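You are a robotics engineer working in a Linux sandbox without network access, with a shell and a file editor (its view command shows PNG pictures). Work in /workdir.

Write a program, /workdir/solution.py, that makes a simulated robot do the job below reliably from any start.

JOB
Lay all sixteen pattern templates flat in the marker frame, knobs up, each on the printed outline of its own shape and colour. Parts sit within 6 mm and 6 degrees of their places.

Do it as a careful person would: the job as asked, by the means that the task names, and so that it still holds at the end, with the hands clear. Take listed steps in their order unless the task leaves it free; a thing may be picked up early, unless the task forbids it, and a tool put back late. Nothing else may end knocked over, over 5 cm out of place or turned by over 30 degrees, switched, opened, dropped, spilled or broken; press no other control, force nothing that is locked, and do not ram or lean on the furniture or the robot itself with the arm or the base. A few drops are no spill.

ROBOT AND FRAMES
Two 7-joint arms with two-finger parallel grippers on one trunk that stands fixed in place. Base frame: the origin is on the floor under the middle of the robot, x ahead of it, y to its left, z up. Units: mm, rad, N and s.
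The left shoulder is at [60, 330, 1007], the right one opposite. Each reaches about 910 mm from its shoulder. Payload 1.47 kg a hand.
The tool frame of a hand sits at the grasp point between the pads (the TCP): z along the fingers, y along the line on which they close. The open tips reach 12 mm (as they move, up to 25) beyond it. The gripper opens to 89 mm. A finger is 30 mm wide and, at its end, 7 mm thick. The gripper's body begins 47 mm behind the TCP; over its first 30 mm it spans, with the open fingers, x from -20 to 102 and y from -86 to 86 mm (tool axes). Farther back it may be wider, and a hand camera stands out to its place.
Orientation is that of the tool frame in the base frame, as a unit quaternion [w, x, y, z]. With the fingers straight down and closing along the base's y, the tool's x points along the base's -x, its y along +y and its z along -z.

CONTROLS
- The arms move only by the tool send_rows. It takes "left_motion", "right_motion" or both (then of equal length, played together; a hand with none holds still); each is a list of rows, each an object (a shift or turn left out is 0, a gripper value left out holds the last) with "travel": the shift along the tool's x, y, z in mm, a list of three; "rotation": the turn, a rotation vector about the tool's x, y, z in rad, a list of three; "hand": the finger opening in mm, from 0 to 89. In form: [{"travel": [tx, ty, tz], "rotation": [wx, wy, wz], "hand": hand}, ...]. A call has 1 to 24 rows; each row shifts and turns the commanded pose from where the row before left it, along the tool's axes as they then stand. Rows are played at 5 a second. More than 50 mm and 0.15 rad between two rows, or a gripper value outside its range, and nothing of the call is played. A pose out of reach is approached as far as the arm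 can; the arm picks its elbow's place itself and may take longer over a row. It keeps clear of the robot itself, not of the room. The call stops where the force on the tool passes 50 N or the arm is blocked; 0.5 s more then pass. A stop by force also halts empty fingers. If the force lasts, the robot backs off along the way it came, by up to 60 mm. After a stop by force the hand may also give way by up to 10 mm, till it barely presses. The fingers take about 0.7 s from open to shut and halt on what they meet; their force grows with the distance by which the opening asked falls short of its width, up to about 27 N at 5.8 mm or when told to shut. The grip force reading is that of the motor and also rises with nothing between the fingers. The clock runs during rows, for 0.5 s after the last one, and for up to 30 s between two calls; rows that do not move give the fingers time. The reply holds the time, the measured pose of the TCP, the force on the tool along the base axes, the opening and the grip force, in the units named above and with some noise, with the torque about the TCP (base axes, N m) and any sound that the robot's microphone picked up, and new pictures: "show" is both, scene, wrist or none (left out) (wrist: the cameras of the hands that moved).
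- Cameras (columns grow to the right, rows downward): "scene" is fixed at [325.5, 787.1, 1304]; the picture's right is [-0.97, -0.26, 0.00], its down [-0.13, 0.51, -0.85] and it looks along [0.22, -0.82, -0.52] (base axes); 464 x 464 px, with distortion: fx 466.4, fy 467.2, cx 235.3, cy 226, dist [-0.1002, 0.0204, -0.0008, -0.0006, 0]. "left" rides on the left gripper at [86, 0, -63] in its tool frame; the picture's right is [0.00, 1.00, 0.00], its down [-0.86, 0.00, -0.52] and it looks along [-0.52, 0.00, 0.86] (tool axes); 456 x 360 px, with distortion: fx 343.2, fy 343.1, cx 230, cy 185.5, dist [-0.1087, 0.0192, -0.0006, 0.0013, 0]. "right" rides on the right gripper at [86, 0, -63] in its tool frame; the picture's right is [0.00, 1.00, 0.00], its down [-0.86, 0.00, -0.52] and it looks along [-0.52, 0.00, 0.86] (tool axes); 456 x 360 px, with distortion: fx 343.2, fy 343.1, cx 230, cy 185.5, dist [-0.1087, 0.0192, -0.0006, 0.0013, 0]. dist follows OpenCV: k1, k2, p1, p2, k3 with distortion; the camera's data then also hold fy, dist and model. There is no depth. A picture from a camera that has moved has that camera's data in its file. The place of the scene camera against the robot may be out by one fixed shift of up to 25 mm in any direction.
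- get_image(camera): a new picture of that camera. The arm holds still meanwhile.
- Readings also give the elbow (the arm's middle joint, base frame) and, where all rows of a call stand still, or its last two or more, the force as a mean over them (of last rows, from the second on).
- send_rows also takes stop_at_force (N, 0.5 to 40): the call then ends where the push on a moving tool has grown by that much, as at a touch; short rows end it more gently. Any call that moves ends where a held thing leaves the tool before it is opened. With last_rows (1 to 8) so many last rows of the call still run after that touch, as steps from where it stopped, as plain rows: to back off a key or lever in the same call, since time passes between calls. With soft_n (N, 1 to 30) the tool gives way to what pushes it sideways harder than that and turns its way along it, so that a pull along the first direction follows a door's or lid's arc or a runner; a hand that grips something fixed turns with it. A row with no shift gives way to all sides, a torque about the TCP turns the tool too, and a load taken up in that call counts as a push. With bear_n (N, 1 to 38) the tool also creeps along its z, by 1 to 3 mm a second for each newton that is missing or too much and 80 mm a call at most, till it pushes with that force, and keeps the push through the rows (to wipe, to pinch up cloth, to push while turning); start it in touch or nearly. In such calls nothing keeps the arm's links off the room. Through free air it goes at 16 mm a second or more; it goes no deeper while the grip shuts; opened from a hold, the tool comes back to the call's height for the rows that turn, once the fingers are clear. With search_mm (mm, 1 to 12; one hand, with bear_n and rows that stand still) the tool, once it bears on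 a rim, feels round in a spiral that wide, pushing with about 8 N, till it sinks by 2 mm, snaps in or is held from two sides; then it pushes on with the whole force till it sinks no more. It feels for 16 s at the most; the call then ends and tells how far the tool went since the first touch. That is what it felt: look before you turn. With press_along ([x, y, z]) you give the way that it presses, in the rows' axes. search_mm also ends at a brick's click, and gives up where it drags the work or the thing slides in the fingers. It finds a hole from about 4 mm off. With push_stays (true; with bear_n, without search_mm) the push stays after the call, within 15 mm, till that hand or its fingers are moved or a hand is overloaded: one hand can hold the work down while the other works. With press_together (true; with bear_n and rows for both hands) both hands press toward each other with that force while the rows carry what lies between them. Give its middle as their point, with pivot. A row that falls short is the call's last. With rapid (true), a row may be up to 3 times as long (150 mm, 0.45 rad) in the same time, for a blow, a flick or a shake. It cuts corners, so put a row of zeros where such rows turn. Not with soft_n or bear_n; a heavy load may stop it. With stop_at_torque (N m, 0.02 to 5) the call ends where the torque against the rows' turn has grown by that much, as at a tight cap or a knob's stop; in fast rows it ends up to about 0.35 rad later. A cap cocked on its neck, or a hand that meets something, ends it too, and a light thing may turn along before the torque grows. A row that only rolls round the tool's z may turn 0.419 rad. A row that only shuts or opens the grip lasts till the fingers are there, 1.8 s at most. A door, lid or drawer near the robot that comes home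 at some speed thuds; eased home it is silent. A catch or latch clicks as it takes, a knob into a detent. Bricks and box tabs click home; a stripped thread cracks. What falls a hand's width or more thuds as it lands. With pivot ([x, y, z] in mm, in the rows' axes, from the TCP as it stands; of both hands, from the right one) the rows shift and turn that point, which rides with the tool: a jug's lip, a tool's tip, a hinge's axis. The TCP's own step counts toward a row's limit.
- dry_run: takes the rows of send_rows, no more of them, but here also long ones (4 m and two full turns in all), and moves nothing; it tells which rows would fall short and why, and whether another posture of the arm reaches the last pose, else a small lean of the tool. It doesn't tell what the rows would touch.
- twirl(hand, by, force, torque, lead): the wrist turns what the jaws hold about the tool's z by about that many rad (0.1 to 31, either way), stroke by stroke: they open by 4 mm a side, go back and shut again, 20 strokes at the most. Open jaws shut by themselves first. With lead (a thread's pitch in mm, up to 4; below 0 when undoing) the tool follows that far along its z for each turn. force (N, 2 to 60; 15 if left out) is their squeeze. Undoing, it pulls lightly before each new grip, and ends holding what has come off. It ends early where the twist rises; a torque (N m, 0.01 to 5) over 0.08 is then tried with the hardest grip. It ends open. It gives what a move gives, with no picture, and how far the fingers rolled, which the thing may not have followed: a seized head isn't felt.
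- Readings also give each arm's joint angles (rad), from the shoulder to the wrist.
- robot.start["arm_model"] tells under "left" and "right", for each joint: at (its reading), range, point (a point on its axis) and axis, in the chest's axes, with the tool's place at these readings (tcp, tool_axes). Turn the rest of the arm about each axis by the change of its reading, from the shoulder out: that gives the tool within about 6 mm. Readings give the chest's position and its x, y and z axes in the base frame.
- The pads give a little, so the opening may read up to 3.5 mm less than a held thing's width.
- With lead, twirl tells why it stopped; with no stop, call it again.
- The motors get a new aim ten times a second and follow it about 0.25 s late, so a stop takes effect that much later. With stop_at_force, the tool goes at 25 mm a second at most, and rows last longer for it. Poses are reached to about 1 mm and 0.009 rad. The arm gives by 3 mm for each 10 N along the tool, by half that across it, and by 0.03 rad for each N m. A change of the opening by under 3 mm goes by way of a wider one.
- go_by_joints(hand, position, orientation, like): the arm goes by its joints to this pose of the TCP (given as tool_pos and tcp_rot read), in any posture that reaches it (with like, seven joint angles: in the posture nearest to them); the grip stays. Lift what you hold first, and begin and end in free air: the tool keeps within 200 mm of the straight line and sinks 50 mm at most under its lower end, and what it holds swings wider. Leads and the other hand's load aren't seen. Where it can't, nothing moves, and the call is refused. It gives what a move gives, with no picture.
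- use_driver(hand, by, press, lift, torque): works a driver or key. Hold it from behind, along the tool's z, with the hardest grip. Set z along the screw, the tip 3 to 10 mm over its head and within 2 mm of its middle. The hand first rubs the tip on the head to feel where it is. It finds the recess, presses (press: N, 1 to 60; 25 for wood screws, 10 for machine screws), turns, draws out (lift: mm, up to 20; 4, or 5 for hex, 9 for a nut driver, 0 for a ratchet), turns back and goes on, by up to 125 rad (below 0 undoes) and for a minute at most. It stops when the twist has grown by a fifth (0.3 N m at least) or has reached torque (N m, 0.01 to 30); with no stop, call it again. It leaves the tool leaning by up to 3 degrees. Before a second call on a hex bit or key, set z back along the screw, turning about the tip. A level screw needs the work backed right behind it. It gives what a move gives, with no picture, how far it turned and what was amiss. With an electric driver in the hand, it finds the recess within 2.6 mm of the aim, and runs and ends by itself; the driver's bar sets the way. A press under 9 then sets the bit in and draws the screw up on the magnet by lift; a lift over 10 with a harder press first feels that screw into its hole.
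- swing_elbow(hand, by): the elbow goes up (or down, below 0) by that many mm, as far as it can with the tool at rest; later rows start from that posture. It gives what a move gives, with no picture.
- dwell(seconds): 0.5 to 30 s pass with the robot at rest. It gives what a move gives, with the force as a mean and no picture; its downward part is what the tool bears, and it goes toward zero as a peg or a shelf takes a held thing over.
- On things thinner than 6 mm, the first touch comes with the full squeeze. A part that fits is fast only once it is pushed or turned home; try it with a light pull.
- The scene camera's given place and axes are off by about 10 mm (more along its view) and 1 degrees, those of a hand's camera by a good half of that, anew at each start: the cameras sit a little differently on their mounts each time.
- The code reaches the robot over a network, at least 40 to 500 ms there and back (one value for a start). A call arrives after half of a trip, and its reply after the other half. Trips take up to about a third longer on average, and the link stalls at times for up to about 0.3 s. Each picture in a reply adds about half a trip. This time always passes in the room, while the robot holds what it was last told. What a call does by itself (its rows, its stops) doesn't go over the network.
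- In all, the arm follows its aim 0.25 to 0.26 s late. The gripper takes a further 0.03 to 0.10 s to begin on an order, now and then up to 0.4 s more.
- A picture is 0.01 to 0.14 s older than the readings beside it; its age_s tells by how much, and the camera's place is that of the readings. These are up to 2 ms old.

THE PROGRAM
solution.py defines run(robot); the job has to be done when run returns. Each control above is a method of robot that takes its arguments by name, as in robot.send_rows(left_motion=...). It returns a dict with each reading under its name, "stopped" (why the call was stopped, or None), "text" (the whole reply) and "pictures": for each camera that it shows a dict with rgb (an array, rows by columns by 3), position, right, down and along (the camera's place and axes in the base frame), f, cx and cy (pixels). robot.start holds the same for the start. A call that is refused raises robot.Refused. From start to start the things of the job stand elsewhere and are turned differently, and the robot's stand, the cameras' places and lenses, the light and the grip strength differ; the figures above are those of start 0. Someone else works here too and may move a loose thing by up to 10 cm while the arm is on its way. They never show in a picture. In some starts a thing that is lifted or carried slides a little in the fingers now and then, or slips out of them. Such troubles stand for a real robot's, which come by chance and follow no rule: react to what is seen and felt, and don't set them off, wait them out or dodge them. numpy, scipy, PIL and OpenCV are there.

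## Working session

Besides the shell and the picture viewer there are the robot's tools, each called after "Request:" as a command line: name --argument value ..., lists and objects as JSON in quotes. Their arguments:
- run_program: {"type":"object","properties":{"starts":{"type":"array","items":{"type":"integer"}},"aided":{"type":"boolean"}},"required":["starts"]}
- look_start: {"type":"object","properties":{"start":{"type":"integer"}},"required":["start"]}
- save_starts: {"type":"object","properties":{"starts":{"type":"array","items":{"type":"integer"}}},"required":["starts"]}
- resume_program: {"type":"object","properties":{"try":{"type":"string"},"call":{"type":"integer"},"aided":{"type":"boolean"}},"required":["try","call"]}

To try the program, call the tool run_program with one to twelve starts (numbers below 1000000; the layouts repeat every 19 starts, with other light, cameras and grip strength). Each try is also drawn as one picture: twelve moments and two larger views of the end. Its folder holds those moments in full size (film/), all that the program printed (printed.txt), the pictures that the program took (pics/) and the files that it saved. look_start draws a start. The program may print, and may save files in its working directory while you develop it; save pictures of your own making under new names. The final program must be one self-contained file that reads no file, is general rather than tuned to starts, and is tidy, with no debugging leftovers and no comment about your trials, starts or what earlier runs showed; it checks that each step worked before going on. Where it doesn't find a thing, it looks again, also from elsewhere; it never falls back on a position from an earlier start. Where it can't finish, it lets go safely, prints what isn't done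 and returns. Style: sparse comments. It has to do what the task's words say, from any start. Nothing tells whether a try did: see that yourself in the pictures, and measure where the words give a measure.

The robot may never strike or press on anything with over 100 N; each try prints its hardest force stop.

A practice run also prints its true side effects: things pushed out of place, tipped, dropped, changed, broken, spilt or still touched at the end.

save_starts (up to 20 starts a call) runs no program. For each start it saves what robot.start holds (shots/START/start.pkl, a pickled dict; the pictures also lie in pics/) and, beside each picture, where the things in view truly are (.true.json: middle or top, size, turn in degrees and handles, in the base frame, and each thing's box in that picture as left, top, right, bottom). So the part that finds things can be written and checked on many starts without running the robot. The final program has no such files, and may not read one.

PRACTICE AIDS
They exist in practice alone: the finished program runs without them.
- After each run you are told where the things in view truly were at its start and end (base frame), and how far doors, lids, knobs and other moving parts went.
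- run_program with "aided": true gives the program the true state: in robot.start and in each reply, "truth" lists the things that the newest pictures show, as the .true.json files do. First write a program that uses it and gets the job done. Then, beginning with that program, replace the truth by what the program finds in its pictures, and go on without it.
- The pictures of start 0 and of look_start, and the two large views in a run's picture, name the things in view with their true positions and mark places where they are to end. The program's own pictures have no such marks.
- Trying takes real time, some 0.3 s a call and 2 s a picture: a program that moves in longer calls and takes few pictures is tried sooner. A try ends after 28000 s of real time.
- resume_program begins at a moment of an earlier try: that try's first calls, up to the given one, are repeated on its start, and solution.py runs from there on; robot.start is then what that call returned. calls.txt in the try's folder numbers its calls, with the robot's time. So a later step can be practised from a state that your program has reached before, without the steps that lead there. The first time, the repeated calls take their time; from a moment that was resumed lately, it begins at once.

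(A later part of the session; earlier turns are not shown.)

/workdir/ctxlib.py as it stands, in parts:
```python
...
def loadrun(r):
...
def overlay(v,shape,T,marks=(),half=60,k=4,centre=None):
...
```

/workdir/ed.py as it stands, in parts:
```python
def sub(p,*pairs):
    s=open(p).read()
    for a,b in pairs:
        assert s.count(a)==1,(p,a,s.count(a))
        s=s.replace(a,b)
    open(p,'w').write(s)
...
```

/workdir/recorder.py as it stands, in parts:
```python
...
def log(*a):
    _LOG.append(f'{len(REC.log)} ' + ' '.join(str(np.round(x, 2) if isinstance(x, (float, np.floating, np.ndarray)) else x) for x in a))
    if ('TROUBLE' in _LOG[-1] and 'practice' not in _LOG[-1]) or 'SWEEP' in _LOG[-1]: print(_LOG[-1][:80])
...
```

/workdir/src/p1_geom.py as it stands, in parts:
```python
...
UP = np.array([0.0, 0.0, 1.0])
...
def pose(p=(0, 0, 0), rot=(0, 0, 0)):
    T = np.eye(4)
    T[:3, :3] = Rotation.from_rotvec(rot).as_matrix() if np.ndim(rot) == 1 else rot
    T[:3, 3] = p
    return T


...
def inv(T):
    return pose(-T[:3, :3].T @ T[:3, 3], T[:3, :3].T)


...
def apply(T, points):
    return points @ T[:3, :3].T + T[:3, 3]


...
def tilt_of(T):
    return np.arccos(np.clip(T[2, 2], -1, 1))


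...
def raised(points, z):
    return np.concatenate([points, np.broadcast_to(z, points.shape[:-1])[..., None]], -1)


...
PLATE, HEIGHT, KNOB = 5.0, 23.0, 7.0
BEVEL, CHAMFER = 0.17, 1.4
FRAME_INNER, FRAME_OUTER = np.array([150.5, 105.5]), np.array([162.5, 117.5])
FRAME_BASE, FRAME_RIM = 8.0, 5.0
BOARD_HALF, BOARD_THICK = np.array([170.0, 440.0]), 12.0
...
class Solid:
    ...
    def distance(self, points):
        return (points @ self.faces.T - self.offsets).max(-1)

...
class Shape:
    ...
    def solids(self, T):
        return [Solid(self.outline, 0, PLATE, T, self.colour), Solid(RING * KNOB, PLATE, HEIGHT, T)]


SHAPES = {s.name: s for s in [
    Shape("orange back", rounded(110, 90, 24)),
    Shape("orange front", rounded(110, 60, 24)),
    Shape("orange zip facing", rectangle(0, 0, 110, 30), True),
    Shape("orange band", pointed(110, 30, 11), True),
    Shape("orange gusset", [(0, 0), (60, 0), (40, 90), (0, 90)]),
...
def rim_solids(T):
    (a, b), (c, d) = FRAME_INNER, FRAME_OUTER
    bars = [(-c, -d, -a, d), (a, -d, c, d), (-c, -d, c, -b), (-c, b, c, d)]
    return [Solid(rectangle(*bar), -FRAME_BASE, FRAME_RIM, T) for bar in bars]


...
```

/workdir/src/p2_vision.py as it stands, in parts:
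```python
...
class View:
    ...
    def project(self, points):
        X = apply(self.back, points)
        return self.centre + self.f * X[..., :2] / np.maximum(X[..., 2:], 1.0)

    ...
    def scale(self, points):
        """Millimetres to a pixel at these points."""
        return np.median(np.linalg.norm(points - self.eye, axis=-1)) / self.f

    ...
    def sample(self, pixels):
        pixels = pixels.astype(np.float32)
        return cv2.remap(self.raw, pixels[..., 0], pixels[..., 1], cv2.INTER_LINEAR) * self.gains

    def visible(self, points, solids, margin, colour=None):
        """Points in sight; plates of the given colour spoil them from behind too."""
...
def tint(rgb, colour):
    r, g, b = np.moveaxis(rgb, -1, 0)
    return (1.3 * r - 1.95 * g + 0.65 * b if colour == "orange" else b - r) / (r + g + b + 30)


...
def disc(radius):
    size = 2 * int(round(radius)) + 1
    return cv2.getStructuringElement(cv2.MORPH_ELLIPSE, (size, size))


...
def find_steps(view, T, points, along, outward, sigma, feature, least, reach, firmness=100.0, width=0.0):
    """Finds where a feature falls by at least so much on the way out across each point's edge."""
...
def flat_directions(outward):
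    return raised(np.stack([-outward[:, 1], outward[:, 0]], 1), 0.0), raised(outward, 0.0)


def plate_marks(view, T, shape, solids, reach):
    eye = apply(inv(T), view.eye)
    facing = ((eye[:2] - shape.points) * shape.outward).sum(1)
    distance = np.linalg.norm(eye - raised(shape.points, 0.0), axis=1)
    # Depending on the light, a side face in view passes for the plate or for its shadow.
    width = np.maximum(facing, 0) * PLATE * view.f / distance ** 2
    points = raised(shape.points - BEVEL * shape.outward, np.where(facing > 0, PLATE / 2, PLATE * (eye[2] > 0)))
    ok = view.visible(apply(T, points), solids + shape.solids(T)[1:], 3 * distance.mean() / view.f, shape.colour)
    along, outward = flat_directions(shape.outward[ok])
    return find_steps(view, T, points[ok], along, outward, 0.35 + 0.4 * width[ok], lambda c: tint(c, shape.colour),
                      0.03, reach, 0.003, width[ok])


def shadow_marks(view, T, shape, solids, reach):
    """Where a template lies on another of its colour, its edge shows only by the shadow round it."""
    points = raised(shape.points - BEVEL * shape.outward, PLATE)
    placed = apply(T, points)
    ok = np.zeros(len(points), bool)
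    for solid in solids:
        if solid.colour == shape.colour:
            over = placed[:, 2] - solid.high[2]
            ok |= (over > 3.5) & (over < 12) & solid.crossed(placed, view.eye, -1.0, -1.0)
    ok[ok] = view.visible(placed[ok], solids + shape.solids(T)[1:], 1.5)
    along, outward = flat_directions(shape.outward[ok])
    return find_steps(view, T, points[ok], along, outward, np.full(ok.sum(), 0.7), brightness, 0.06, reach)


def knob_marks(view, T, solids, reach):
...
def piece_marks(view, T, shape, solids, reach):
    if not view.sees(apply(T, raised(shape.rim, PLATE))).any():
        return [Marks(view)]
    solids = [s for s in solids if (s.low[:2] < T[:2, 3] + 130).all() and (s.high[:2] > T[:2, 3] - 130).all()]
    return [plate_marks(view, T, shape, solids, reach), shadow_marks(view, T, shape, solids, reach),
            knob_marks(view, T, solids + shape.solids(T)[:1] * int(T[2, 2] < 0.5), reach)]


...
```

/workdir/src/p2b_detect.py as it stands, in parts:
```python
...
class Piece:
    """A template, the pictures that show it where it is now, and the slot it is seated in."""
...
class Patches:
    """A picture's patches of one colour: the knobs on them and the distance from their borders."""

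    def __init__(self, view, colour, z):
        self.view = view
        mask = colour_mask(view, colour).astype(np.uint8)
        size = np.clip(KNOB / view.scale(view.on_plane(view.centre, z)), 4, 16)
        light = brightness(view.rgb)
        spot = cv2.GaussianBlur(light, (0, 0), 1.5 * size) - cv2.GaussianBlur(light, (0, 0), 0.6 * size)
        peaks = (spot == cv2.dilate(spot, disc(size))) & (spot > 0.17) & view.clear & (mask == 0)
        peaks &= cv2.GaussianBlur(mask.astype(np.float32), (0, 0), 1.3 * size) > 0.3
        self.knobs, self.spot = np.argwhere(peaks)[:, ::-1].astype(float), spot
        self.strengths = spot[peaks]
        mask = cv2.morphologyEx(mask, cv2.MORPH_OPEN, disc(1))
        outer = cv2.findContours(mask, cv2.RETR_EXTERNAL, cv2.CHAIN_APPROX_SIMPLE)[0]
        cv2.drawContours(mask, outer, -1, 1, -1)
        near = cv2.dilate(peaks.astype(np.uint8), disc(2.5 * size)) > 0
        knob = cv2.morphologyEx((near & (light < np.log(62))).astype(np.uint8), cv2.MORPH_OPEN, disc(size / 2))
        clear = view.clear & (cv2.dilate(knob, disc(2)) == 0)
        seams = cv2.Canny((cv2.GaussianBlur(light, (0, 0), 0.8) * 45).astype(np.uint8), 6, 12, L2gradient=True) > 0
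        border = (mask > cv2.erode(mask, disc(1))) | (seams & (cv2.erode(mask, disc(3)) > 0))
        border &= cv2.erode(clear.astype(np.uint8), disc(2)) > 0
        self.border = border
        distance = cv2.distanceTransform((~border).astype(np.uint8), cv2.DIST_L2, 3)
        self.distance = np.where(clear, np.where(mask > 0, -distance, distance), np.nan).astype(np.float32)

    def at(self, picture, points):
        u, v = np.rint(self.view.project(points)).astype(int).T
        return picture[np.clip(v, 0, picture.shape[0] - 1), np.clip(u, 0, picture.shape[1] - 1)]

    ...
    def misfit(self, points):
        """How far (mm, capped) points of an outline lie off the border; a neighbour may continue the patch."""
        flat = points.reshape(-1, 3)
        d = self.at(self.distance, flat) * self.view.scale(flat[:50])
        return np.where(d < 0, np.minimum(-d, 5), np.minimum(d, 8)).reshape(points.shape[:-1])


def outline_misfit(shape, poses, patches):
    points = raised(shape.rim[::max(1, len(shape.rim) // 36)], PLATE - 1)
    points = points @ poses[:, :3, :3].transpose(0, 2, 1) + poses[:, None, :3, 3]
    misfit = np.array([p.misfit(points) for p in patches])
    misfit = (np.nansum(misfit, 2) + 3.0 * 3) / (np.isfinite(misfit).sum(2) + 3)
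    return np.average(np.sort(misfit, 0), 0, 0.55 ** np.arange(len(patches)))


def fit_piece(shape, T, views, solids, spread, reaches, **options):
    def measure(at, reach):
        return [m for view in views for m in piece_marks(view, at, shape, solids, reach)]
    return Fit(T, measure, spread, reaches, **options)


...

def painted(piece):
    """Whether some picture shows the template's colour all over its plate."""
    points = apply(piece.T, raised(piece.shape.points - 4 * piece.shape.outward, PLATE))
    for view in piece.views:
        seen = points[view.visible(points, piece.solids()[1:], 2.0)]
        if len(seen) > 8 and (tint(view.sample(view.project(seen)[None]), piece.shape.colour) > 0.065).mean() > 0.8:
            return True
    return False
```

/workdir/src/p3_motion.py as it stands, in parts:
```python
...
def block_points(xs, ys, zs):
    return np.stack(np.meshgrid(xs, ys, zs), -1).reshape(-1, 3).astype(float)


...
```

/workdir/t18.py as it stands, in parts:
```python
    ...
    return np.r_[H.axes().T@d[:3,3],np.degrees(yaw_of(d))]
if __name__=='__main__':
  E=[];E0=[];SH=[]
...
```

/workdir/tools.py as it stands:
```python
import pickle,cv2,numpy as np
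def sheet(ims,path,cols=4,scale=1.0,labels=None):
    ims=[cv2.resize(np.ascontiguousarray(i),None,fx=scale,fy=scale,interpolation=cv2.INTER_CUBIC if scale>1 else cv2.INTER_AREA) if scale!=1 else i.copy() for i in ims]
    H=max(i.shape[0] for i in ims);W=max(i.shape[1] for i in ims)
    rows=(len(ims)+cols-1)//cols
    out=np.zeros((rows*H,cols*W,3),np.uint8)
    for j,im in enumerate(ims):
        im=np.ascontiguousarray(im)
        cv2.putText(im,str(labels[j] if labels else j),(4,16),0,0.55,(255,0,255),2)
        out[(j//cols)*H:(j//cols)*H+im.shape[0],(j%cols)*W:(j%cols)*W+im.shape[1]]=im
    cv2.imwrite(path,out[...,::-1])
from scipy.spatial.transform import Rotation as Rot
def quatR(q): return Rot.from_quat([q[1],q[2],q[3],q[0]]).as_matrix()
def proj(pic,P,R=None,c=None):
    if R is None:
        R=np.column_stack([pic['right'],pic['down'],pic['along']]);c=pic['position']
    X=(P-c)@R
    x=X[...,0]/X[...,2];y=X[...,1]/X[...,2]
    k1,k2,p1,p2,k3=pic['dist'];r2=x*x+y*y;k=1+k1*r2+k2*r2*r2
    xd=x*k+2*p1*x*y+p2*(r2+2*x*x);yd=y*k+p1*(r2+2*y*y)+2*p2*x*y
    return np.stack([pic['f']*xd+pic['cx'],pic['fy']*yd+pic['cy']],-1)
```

```bash
cd /workdir; for r in runs/016_*; do echo == $r; awk '/FLIP|TROUBLE/{p=1} p' $r/log.txt | grep -E "FLIP|found|TROUBLE|not conf" | sed 's/  */ /g' | cut -c1-100; done
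cat > fl.py <<'EOF'
# crops round each FLIP: fl.py RUN
from ctxlib import *
def flips(r):
    L,C,view=loadrun(r);out=[]
    for l in open(f'runs/{r}/log.txt'):
        if 'FLIP' in l:
            n=int(l.split()[0]);name=l.split('FLIP ')[1].split(' [')[0];p=np.array([float(x) for x in l.split('[')[1].split(']')[0].split()])
            e=[e for e in C['ctx'] if e['kind']=='update' and e['n']>=n][0]
            out.append((n,name,p,e,[view(k) for k in e['views']]))
    return out,C
if __name__=='__main__':
    ims=[]
    for r in sys.argv[1:]:
        for n,name,p,e,V in flips(r)[0]:
            v=V[0];c=v.project(np.r_[p[:2],760]).astype(int)
            im=cv2.getRectSubPix(np.clip(v.rgb,0,255).astype(np.uint8),(200,200),(float(c[0]),float(c[1])))
            cv2.putText(im,f'{r[9:]}:{n} {name}',(2,12),0,0.4,(255,255,0),1);ims.append(im)
    while len(ims)%7: ims.append(ims[0]*0)
    cv2.imwrite('v/a.png',np.vstack([np.hstack(ims[i:i+7]) for i in range(0,len(ims),7)])[...,::-1])
EOF
python fl.py 016_start1 016_start2 016_start3 016_start4
```

```text
== runs/016_start1
167 FLIP orange tab [405.67 81.12 893.78]
188 FLIP orange tab [483.36 -19.33 894.36]
210 FLIP teal band [ 543.88 -101.7 895.43]
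217 found teal band [ 525.56 -152.87 760.29] -2.4 0.0 1.44
231 FLIP teal zip facing [ 419.82 -132.12 909.21]
251 FLIP teal gusset [609.47 235.97 894.72]
272 FLIP teal flap [ 595.87 -284.2 910.32]
292 FLIP orange flap [537.56 133.56 894.65]
299 found orange flap [588.18 150.33 762.12] 86.81 12.72 0.81
312 FLIP teal front [417.21 205.93 917.11]
318 not confirmed orange gusset 102 220
318 not confirmed orange flap 104 228
318 found teal front [460.41 257.6 765.55] 1.33 18.62 0.85
318 found orange flap [593.12 157.66 761.25] 77.4 12.11 1.21
== runs/016_start2
179 FLIP orange tab [480.68 -53.72 897.67]
201 FLIP orange tab [644.24 -54.2 910.07]
223 FLIP teal band [ 681.05 -151.61 903.21]
245 FLIP teal zip facing [708.11 139.89 914.04]
265 FLIP teal gusset [543.85 90.82 903.15]
271 found teal gusset [599.98 34.25 752.25] -115.39 0.0 0.39
288 FLIP teal gusset [ 497.41 -526.52 905.88]
308 FLIP teal flap [ 644.27 -459.47 910.2 ]
331 FLIP orange flap [531.34 187.61 904.89]
338 found orange flap [596.63 248.78 752.25] -174.31 0.0 0.52
368 FLIP orange gusset [ 597.91 -325.7 907.88]
374 found orange gusset [ 628.24 -312.34 765.3 ] -173.67 0.44 0.55
== runs/016_start3
78 TROUBLE: stopped in row 10 (left hand): the held thing left the tool; the commanded pose is now t
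90 found orange back [661.84 300.96 752.51] -56.71 0.0 0.55
106 FLIP orange tab [510.15 -31.53 894.31]
127 FLIP orange tab [455.41 89.51 892.91]
147 FLIP teal band [563.37 112.5 894.51]
167 FLIP teal zip facing [ 414.9 -109.76 894.75]
174 found teal zip facing [ 487.93 -194.51 762.4 ] -49.43 7.08 0.74
189 FLIP teal gusset [517.69 250.18 919.54]
195 found teal gusset [505.1 320.5 752.52] 35.78 0.0 0.66
196 REFUSED go_by_joints it found no way there; nothing moved
200 REFUSED go_by_joints it found no way there; nothing moved
201 REFUSED go_by_joints it found no way there; nothing moved
205 REFUSED go_by_joints it found no way there; nothing moved
207 REFUSED go_by_joints it found no way there; nothing moved
211 REFUSED go_by_joints it found no way there; nothing moved
214 TROUBLE the arm fell short
236 FLIP teal flap [ 467.14 -321.57 910.54]
257 FLIP orange band [ 584.16 -173.48 916.72]
264 found orange band [ 658.64 -218.64 752.52] 3.15 0.0 0.49
278 FLIP orange zip facing [404.26 21.78 918. ]
== runs/016_start4
150 TROUBLE: stopped in row 21 (right hand): the held thing left the tool; the commanded pose is now
160 found orange front [ 623.76 -172.63 763.43] 37.07 4.69 0.47
223 FLIP orange tab [532.14 96.95 921.73]
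229 found orange tab [550.3 16. 765.35] -77.53 0.39 0.62
243 FLIP orange tab [ 549.59 -108.83 916.19]
264 FLIP teal band [637.79 -26.25 905.87]
275 found teal band [670.36 -6.44 762.72] -12.31 12.19 0.6
290 FLIP teal zip facing [415.5 -82.91 916.57]
297 found teal zip facing [ 430.84 -165.26 751.83] 108.09 0.0 0.49
313 FLIP teal gusset [394.78 169. 900.04]
319 found teal gusset [446.95 219.35 754.96] -29.68 5.71 0.48
334 FLIP teal gusset [ 557.87 -289.22 900.31]
354 FLIP teal flap [ 406.94 -346.08 891.1 ]
360 found teal flap [ 413.02 -399.29 751.83] -158.58 0.0 0.43
375 FLIP orange flap [537.06 191.49 919.82]
382 found orange flap [613.8 180.86 751.83] 121.8 0.0 0.5
396 FLIP teal front [570.15 347.13 910.26]
402 found teal front [577.06 285.51 751.83] -149.96 0.0 0.51
417 FLIP orange gusset [440.53 295.75 915.93]
423 found orange gusset [475.71 331.69 751.83] -148.75 0.0 0.52
```

View /workdir/v/a.png

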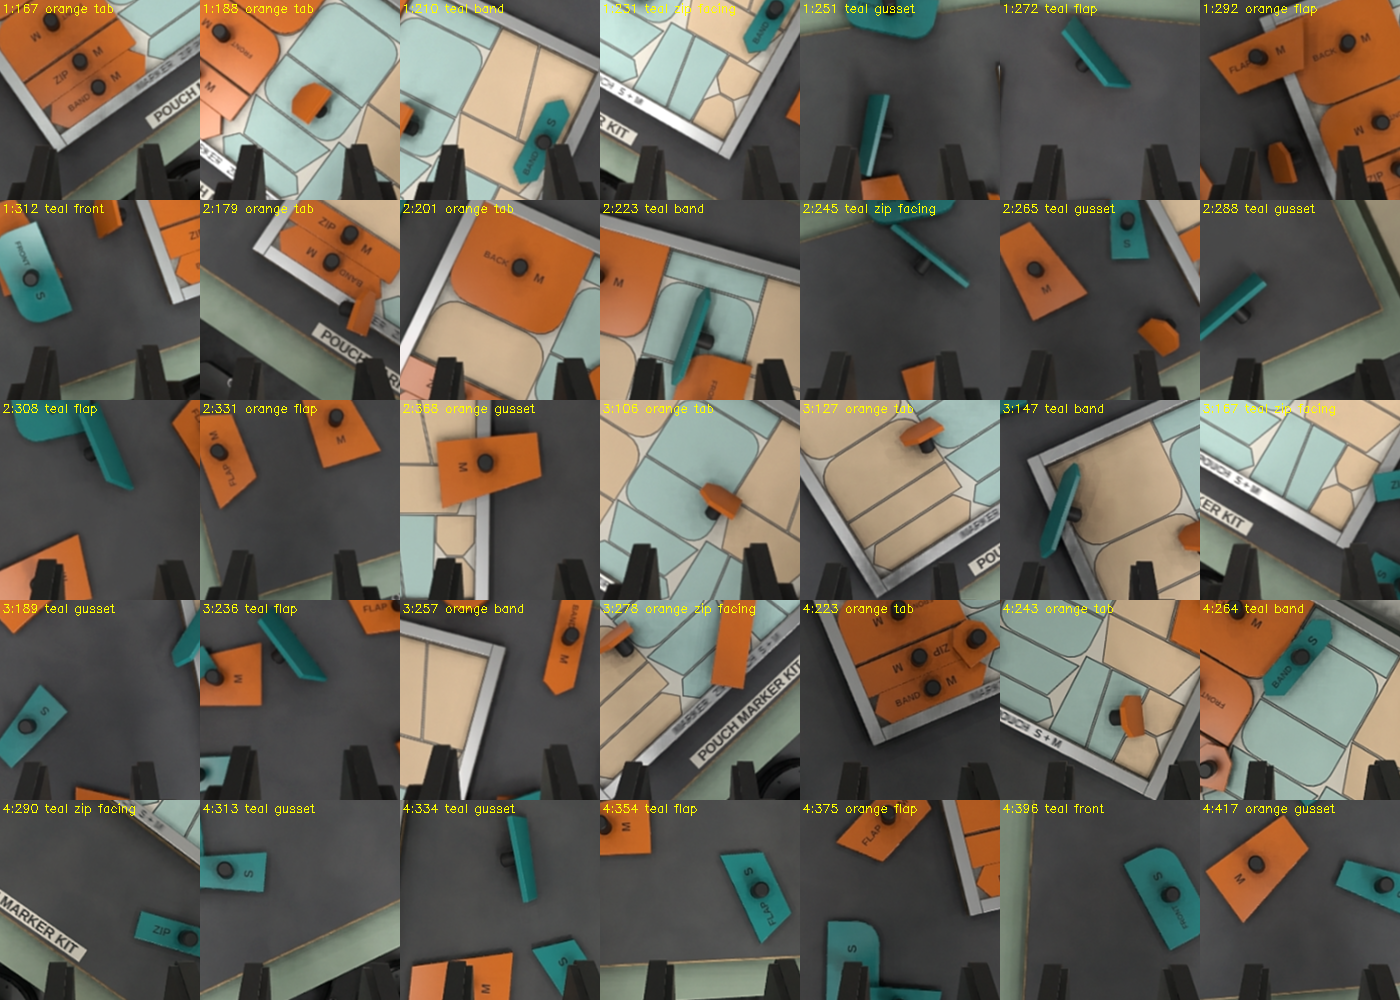

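```bash
cd /workdir && cat > /tmp/e.py <<'EOF'
from ed import *
span('src/p2_vision.py', "def plate_marks(", "def shadow_marks(", '''def silhouette(view, T, shape):
    """The points and directions of a plate's visible edge, and how wide (pixels) that edge is in doubt."""
    eye = apply(inv(T), view.eye)
    facing = ((eye[:2] - shape.points) * shape.outward).sum(1)
    near = PLATE * (eye[2] > PLATE / 2)
    # Depending on the light, a lying plate's side face passes for the plate or for its shadow.
    lying = tilt_of(T) < STEEP
    width = lying * np.maximum(facing, 0) * PLATE * view.f / ((eye - raised(shape.points, 0.0)) ** 2).sum(1)
    z = np.where(facing > 0, PLATE / 2 if lying else PLATE - near, near)
    along, outward = flat_directions(shape.outward)
    return raised(shape.points - BEVEL * shape.outward, z), along, outward + UP * (z / PLATE - 0.5)[:, None], width


def plate_marks(view, T, shape, solids, reach):
    points, along, outward, width = silhouette(view, T, shape)
    placed = apply(T, points)
    ok = view.visible(placed, solids + shape.solids(T)[1:], 3 * view.scale(placed), shape.colour)
    return find_steps(view, T, points[ok], along[ok], outward[ok], 0.35 + 0.4 * width[ok],
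                      lambda c: tint(c, shape.colour), 0.03, reach, 0.003, width[ok])


''')
sub('src/p2_vision.py',
("""    return [plate_marks(view, T, shape, solids, reach), shadow_marks(view, T, shape, solids, reach),
            knob_marks(view, T, solids + shape.solids(T)[:1] * int(T[2, 2] < 0.5), reach)]
""", """    marks = [plate_marks(view, T, shape, solids, reach), shadow_marks(view, T, shape, solids, reach)]
    return marks + ([knob_marks(view, T, solids, reach)] if tilt_of(T) < STEEP else [])
"""))
sub('src/p1_geom.py', ("BEVEL, CHAMFER = 0.17, 1.4\n", "BEVEL, CHAMFER = 0.17, 1.4\nSTEEP = 0.85\n"))
sub('src/p2b_detect.py',
("def __init__(self, view, colour, z):", "def __init__(self, view, colour, z, explained=()):"),
("        self.border = border\n", """        for solid in explained:
            cover = view.cover([solid])
            border &= cv2.dilate(cover, disc(2)) == cv2.erode(cover, disc(3))
"""),
("self.view.scale(flat[:50])", "self.view.scale(flat[::1 + len(flat) // 50])"),
("def painted(piece):", '''def any_turns():
    k = np.arange(150)[:, None] + 0.5
    angles = np.broadcast_arrays(k * 2.39996, np.arccos(1 - k / 75), np.radians(np.arange(0, 360, 10)))
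    return Rotation.from_euler("ZYZ", np.stack(angles, -1).reshape(-1, 3)).as_matrix()


def wrong_colours(shape, T, views, solids):
    """The share of the plate that does not show its colour, plus that of the knob that is not dark."""
    plate, knob = shape.solids(T)
    inner = np.vstack([shape.points[::3] * part for part in (0.15, 0.45, 0.75)])
    wrong, light = [], [False]
    for view in views:
        points = apply(T, raised(inner, PLATE / 2))
        above = apply(inv(T), view.eye)[2] > 0
        points = points[view.visible(points, solids + [knob] * int(above), 2.0)]
        if len(points):
            wrong += list(tint(view.sample(view.project(points)[None])[0], shape.colour) < 0.065)
        points = apply(T, np.outer([9, 13, 17, 20], UP))
        points = points[view.visible(points, solids + [plate], 1.5)]
        if len(points):
            rgb = view.sample(view.project(points)[None])[0]
            light += list((rgb.max(1) > 110) | (tint(rgb, shape.colour) > 0.2))
    return (sum(wrong) + 1) / (len(wrong) + 1) + np.mean(light)


def search(shape, views, solids, middle):
    """Looks for a template in any attitude over a place on the table, by its outline alone."""
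    patches = [Patches(view, shape.colour, middle[2] + 26, [s for s in solids if s.colour]) for view in views]
    cell, span = 3.0, np.arange(-65, 66)
    grid = block_points(span, span, span[42:109]) * cell
    points = grid + middle
    cost = np.mean([np.nan_to_num(p.misfit(points), nan=3.0) for p in patches], 0).astype(np.float32)
    cost[grid[:, 2] < 0] = 8
    inside = sum(p.at(p.distance, points) <= 0 for p in patches) >= max(2, 0.6 * len(views))
    centres = np.flatnonzero(inside & (abs(grid[:, :2]) < 125).all(1) & (abs(grid[:, 2] - 30) < 29))
    for solid in solids:
        centres = centres[solid.distance(points[centres]) > 1]
    if not len(centres):
        return 99, None
    turns = any_turns()
    outline = raised(shape.rim[np.linspace(0, len(shape.rim) - 1, 24).astype(int)], 0.0)
    offsets = np.rint(outline @ turns.transpose(0, 2, 1) / cell).astype(int) @ (131 * 67, 67, 1)
    guesses = []
    for R, offset in zip(turns, offsets):
        score = cost[offset[:, None] + centres].mean(0)
        guesses.append((score.min(), pose(points[centres[score.argmin()]] - R[:, 2] * PLATE / 2, R)))
    guesses.sort(key=lambda guess: guess[0])
    tried, found = [], [(99, None)]
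    for score, T in guesses[:600]:
        if len(tried) < 24 and score < 3.0 and all(abs(T - other)[:3, :3].max() > 0.3 for other in tried):
            tried.append(T)
            fit = fit_piece(shape, T, views, solids, (8, 8, 8, 0.3, 0.3, 0.3), (7, 4, 2, 1))
            misfit = outline_misfit(shape, fit.T[None], patches)[0] + 3 * (1 - fit.share)
            found.append((misfit + 4 * wrong_colours(shape, fit.T, views, solids), Piece(shape, fit.T, views)))
            found[-1][1].info = (score, misfit, fit.share, fit.tried, len(centres))
    return sorted(found, key=lambda f: f[0])


def painted(piece):'''))
EOF
PYTHONPATH=. python /tmp/e.py
cat > t23.py <<'EOF'
# search after each FLIP where the knob detector found nothing
from fl import *
ims=[]
for r in sys.argv[1:]:
    r,*only=r.split(':')
    F,C=flips(r)
    for n,name,p,e,V in F:
        if only and str(n) not in only: continue
        have=lambda k:sum(x[0]==name for x in e[k])
        if have('after')>have('before'): continue
        S=[s for nm,T,k in e['after'] for s in SHAPES[nm].solids(T)]+rim_solids(e['frame'])
        t=time.time();f=search(SHAPES[name],V,S,np.r_[p[:2],740])
        print(r,n,name,round(time.time()-t,1))
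        if f[0]==99 or f[0][1] is None: continue
        shown=[]
        for m,q in f[:-1]:
            if len(shown)<3 and all(abs(q.T-o).max()>3 or abs(q.T-o)[:3,:3].max()>0.2 for o in shown):
                shown.append(q.T);print('    ',round(m,2),apply(q.T,UP*11.5),round(np.degrees(tilt_of(q.T))),np.round(q.info,2))
        q=f[0][1];im=np.vstack([overlay(v,q.shape,q.T,half=50,k=2) for v in (V*3)[:3]]);cv2.putText(im,f'{r[9:]}:{n} {f[0][0]:.2f}',(2,12),0,0.45,(255,255,0),1);ims.append(im)
while len(ims)%7 and len(ims)>7: ims.append(ims[0]*0)
cv2.imwrite(f'v/s{sys.argv[1][9:11].strip(":")}.png',np.vstack([np.hstack(ims[i:i+7]) for i in range(0,len(ims),7)])[...,::-1])
EOF
(python t23.py 016_start1 016_start3 > a.txt 2>&1 &); python t23.py 016_start2 016_start4 > b.txt 2>&1; sleep 20; cat a.txt b.txt
```

```text
016_start1 167 orange tab 9.7
     5.38 [418.1   78.29 775.27] 94 [    1.46     5.29     0.43    14.   24868.  ]
     5.4 [487.18 162.92 763.76] 124 [    1.61     5.08     0.2     87.   24868.  ]
     5.7 [417.69  72.01 766.58] 96 [    1.59     5.39     0.4      5.   24868.  ]
016_start1 188 orange tab 8.1
     6.83 [575.18  97.12 763.18] 71 [    1.25     6.38     0.12    24.   33526.  ]
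     6.85 [568.39  74.17 767.78] 104 [    1.23     6.68     0.      15.   33526.  ]
     6.86 [568.39  77.17 764.78] 104 [    1.27     6.75     0.      21.   33526.  ]
016_start1 231 teal zip facing 2.3
     8.48 [ 513.66 -144.51  789.85] 98 [   2.88    7.57    0.02   85.   2086.  ]
     8.95 [ 514.55 -158.36  795.56] 78 [   2.64    6.74    0.02   46.   2086.  ]
     8.97 [ 514.89 -149.05  788.06] 88 [   2.69    7.17    0.04   53.   2086.  ]
016_start1 251 teal gusset 3.1
     2.04 [582.81 259.9  762.95] 117 [   2.39    2.02    0.89  171.   7477.  ]
     2.89 [580.92 262.33 762.48] 121 [   2.34    2.85    0.53  165.   7477.  ]
     3.89 [576.83 260.54 766.43] 105 [   2.63    3.86    0.41  157.   7477.  ]
016_start1 272 teal flap 3.1
     5.23 [ 647.27 -278.54  751.63] 107 [   2.29    4.43    0.32  219.   6672.  ]
     6.26 [ 634.01 -256.63  794.41] 71 [   2.09    4.94    0.3   203.   6672.  ]
     6.41 [ 644.76 -281.88  762.85] 130 [   0.95    5.76    0.29  219.   6672.  ]
016_start3 106 orange tab 3.6
     3.38 [512.51 -47.46 771.21] 123 [   1.02    3.34    0.4   111.   1476.  ]
     3.52 [514.04 -49.41 773.39] 124 [   0.91    3.42    0.32  111.   1476.  ]
     6.0 [519.18 -55.27 770.42] 137 [   1.55    5.19    0.28  111.   1476.  ]
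016_start3 127 orange tab 2.8
     4.11 [489.9   42.92 770.7 ] 128 [   1.05    3.9     0.4   111.   1484.  ]
     5.27 [489.56  43.05 771.02] 127 [   1.37    4.97    0.23  111.   1484.  ]
     6.16 [501.65  36.03 769.1 ] 124 [   1.4     5.48    0.19  111.   1484.  ]
016_start3 147 teal band 2.2
     1.25 [563.7  143.28 772.  ] 124 [   1.79    1.23    0.95  154.   3945.  ]
     1.26 [563.7  143.28 772.  ] 124 [   1.73    1.24    0.95  155.   3945.  ]
     2.45 [573.72 154.4  782.  ] 56 [   2.07    0.87    0.95  154.   3945.  ]
016_start3 236 teal flap 2.6
     6.24 [ 521.04 -317.29  772.35] 99 [   2.24    4.26    0.34  219.   5665.  ]
     6.27 [ 502.72 -308.46  778.9 ] 78 [   2.17    4.78    0.36  194.   5665.  ]
     6.53 [ 523.11 -316.87  762.93] 123 [   1.23    5.91    0.12  211.   5665.  ]
016_start3 278 orange zip facing 3.3
     1.01 [432.49 -44.71 772.21] 173 [   2.74    0.99    0.89  270.   8512.  ]
     1.09 [432.45 -44.76 772.08] 173 [   1.86    1.07    0.89  270.   8512.  ]
     1.21 [430.74 -45.84 773.33] 174 [   2.36    1.2     0.81  270.   8512.  ]
016_start2 179 orange tab 6.6
     5.87 [523.82 -45.01 758.6 ] 91 [    1.35     5.51     0.36    25.   14024.  ]
     6.51 [524.23 -61.75 773.28] 82 [    1.36     6.36     0.29    17.   14024.  ]
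     6.73 [521.49 -42.3  756.42] 93 [    1.42     5.73     0.33    18.   14024.  ]
016_start2 201 orange tab 6.5
     6.32 [674.29 -53.4  760.42] 73 [    1.41     5.87     0.14    14.   24488.  ]
     6.57 [675.62 -53.24 759.57] 89 [    1.35     6.39     0.2     25.   24488.  ]
     6.83 [677.14 -57.18 766.34] 94 [    1.31     6.74     0.      18.   24488.  ]
016_start2 223 teal band 2.3
     11.05 [ 641.53 -155.23  765.43] 130 [   1.3     8.86    0.14  192.   1896.  ]
     11.15 [ 644.03 -153.32  761.44] 140 [   1.4     8.98    0.11  177.   1896.  ]
     11.17 [ 644.03 -153.32  761.44] 140 [   1.35    8.98    0.11  177.   1896.  ]
016_start2 245 teal zip facing 3.2
     3.2 [737.39 106.74 753.35] 99 [   2.21    3.      0.55  186.   6977.  ]
     3.62 [741.1  110.58 758.07] 99 [   2.21    3.45    0.52  180.   6977.  ]
     5.26 [730.48  99.91 744.84] 95 [   2.06    4.45    0.26  193.   6977.  ]
016_start2 288 teal gusset 2.6
     2.66 [ 511.04 -470.73  762.79] 116 [   1.91    2.64    0.55  201.   2235.  ]
     2.93 [ 510.3  -467.75  764.87] 115 [   2.      2.91    0.53  201.   2235.  ]
     2.95 [ 511.2  -470.67  763.49] 115 [   1.84    2.93    0.55  201.   2235.  ]
016_start2 308 teal flap 3.8
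     5.95 [ 741.11 -448.01  755.96] 97 [    2.23     5.91     0.18    67.   11487.  ]
     7.81 [ 497.73 -467.45  755.7 ] 40 [    1.96     6.38     0.14   226.   11487.  ]
     8.03 [ 525.2 -449.8  778.6] 114 [    2.19     5.11     0.22   193.   11487.  ]
016_start4 243 orange tab 3.8
     6.57 [ 552.11 -138.78  765.36] 139 [   1.77    5.59    0.22  111.   8231.  ]
     6.69 [ 552.95 -140.53  760.88] 133 [   1.76    5.71    0.21  111.   8231.  ]
     7.81 [ 540.94 -133.83  766.61] 47 [   1.4     5.04    0.3    93.   8231.  ]
016_start4 334 teal gusset 3.6
     5.56 [ 594.09 -299.9   762.54] 115 [   2.24    4.97    0.13  201.   9139.  ]
     5.77 [ 595.89 -300.97  769.05] 114 [   2.65    4.41    0.28  194.   9139.  ]
     7.07 [ 587.54 -292.56  755.91] 93 [   2.5     5.76    0.16  186.   9139.  ]
```

```bash
cd /workdir && sed -i 's/    guesses.sort(key=lambda guess: guess\[0\])\n    tried/XX/' src/p2b_detect.py && cat > t24.py <<'EOF'
from fl import *
import dev
r,n=sys.argv[1].split(':')
F,C=flips(r);n,name,p,e,V=[f for f in F if f[0]==int(n)][0]
S=[s for nm,T,k in e['after'] for s in SHAPES[nm].solids(T)]+rim_solids(e['frame'])
G=[];_f=dev.fit_piece
def fp(shape,T,*a,**k): G.append(T);return _f(shape,T,*a,**k)
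dev.fit_piece=fp
search(SHAPES[name],V,S,np.r_[p[:2],740]);sh=SHAPES[name]
rows=[]
for T in G[:2]:
    print(apply(T,UP*11.5),np.degrees(tilt_of(T)))
    rows.append(np.hstack([overlay(v,sh,T,piece_marks(v,T,sh,S,4),half=55,k=4) for v in V]))
cv2.imwrite('v/a.png',np.vstack(rows)[...,::-1])
EOF
python t24.py 016_start2:223
```

```text
[ 656.27 -151.74  776.66] 66.00438870831678
[ 656.27 -151.74  776.66] 66.00438870831678
```

View /workdir/v/a.png

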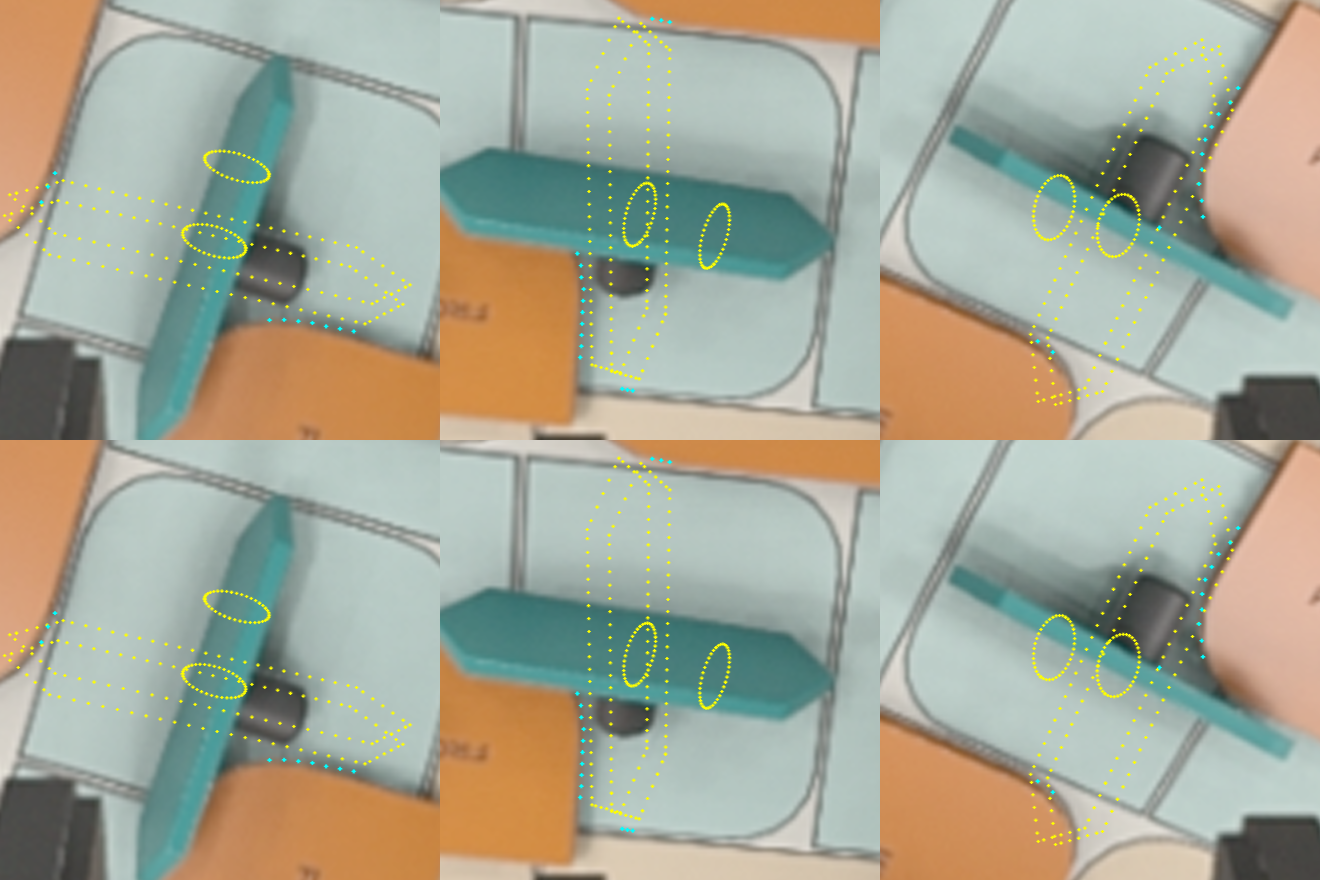

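```bash
cd /workdir && sed -i 's/@ (131 \* 67, 67, 1)/@ (67, 131 * 67, 1)/' src/p2b_detect.py; python t23.py 016_start1 016_start3 > a.txt 2>&1 & cd /workdir; python t23.py 016_start2 016_start4 > b.txt 2>&1; wait; cat a.txt b.txt
```

```text
016_start1 167 orange tab 7.1
     2.05 [489.41 165.65 763.69] 122 [    1.37     2.01     0.88    92.   24868.  ]
     2.63 [491.49 180.9  772.92] 58 [    1.58     1.64     0.84    83.   24868.  ]
     2.84 [490.41 165.51 764.26] 123 [    1.58     2.8      0.63    90.   24868.  ]
016_start1 188 orange tab 7.7
     3.36 [560.45  85.62 758.9 ] 104 [    1.32     3.13     0.46    13.   33526.  ]
     3.41 [562.84  88.32 753.68] 114 [    1.22     2.96     0.4     20.   33526.  ]
     3.57 [580.64  84.46 759.27] 66 [    1.25     3.13     0.45    22.   33526.  ]
016_start1 231 teal zip facing 2.6
     6.66 [ 514.45 -148.61  788.88] 88 [   2.33    4.61    0.28   18.   2086.  ]
     6.89 [ 510.89 -149.34  785.96] 82 [   2.74    4.38    0.25   16.   2086.  ]
     7.16 [ 505.7  -162.63  784.  ] 96 [   2.15    3.79    0.33   15.   2086.  ]
016_start1 251 teal gusset 2.7
     2.09 [582.82 259.91 763.03] 117 [   2.12    2.07    0.88  170.   7477.  ]
     2.93 [578.93 261.05 761.97] 115 [   2.26    2.91    0.62  167.   7477.  ]
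     3.46 [577.26 262.49 760.1 ] 113 [   2.49    3.44    0.52  172.   7477.  ]
016_start1 272 teal flap 4.2
     1.41 [ 632.76 -269.24  762.91] 121 [   2.21    1.4     0.98  219.   6672.  ]
     2.48 [ 643.21 -280.49  772.31] 59 [   1.31    0.91    0.96  197.   6672.  ]
     3.98 [ 633.92 -266.52  764.75] 121 [   2.24    3.92    0.6   219.   6672.  ]
016_start3 106 orange tab 3.2
     1.1 [512.26 -47.22 771.54] 122 [   1.51    1.07    0.97  111.   1476.  ]
     2.14 [512.87 -46.68 770.42] 120 [   1.26    2.11    0.68  111.   1476.  ]
     2.46 [511.56 -46.46 772.48] 120 [   1.22    2.42    0.68  111.   1476.  ]
016_start3 127 orange tab 1.8
     1.23 [490.72  42.36 771.43] 122 [   1.25    1.2     0.97  111.   1484.  ]
     1.89 [491.34  43.5  770.72] 120 [   1.08    1.86    0.79  111.   1484.  ]
     2.19 [490.18  43.36 772.5 ] 121 [   1.2     2.15    0.75  111.   1484.  ]
016_start3 147 teal band 4.0
     1.24 [563.72 143.29 771.95] 124 [   2.39    1.22    0.96  161.   3945.  ]
     1.26 [563.71 143.27 772.  ] 124 [   2.12    1.23    0.95  153.   3945.  ]
     2.46 [573.7  154.41 782.01] 56 [   1.89    0.89    0.95  151.   3945.  ]
016_start3 236 teal flap 2.8
     1.59 [ 512.03 -305.82  763.08] 121 [   2.34    1.57    0.99  219.   5665.  ]
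     2.41 [ 521.26 -318.08  772.49] 59 [   1.45    0.84    0.99  197.   5665.  ]
     4.09 [ 510.3  -305.63  764.91] 121 [   2.45    4.07    0.6   219.   5665.  ]
016_start3 278 orange zip facing 2.4
     1.01 [432.46 -44.74 772.11] 173 [   2.09    0.99    0.89  270.   8512.  ]
     1.08 [432.46 -44.74 772.11] 173 [   2.29    1.06    0.89  270.   8512.  ]
     2.87 [438.1  -40.03 767.33] 138 [   2.52    2.85    0.67  236.   8512.  ]
016_start2 179 orange tab 5.6
     2.91 [517.28 -70.29 764.97] 107 [    1.4      2.79     0.56     9.   14024.  ]
     3.15 [ 501.31 -111.81  785.52] 59 [    1.5      1.24     0.98    65.   14024.  ]
     3.36 [512.2  -69.14 764.42] 103 [    1.45     3.23     0.33    15.   14024.  ]
016_start2 201 orange tab 7.3
     2.21 [667.58 -46.06 765.48] 98 [    1.22     2.08     0.67     6.   24488.  ]
     2.41 [667.88 -49.58 765.59] 96 [    1.36     2.2      0.67    12.   24488.  ]
     2.54 [667.14 -43.8  765.79] 98 [    1.4      2.45     0.56     9.   24488.  ]
016_start2 223 teal band 2.1
     1.31 [ 648.21 -160.33  770.  ] 108 [   1.88    1.29    0.98  181.   1896.  ]
     1.31 [ 648.19 -160.32  769.99] 108 [   1.8     1.29    0.98  181.   1896.  ]
     4.38 [ 649.25 -143.29  775.74] 72 [   1.89    0.97    0.97  174.   1896.  ]
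016_start2 245 teal zip facing 3.3
     2.13 [737.02 107.52 759.81] 105 [   1.84    2.05    0.78  183.   6977.  ]
     2.46 [737.01 107.41 759.8 ] 106 [   1.87    2.34    0.74  183.   6977.  ]
     2.91 [740.66 109.91 759.82] 106 [   2.31    2.76    0.68  176.   6977.  ]
016_start2 288 teal gusset 3.1
     1.29 [ 511.29 -471.83  763.28] 117 [   1.77    1.27    0.96  201.   2235.  ]
     2.18 [ 526.54 -466.47  771.26] 63 [   1.29    1.53    0.81  180.   2235.  ]
     2.32 [ 510.46 -467.13  761.04] 116 [   2.06    2.3     0.66  201.   2235.  ]
016_start2 308 teal flap 4.3
     1.47 [ 689.44 -466.11  763.31] 121 [    2.21     1.45     0.98   174.   11487.  ]
     2.54 [ 692.08 -481.28  772.63] 59 [    1.98     0.97     0.98   148.   11487.  ]
     2.83 [ 695.32 -463.85  765.29] 121 [    1.97     2.82     0.67   165.   11487.  ]
016_start4 243 orange tab 3.2
     1.12 [ 543.33 -133.01  771.2 ] 120 [   1.67    1.08    0.99  111.   8231.  ]
     2.2 [ 544.21 -132.22  771.69] 120 [   1.37    2.17    0.72  111.   8231.  ]
     2.44 [ 542.59 -133.14  771.11] 121 [   1.45    2.41    0.71  111.   8231.  ]
016_start4 334 teal gusset 5.2
     1.53 [ 596.85 -298.8   762.59] 116 [   2.17    1.51    0.92  201.   9139.  ]
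     2.83 [ 592.77 -299.63  762.32] 115 [   1.66    2.81    0.58  201.   9139.  ]
     2.97 [ 592.07 -299.64  762.29] 116 [   1.85    2.93    0.57  201.   9139.  ]
```

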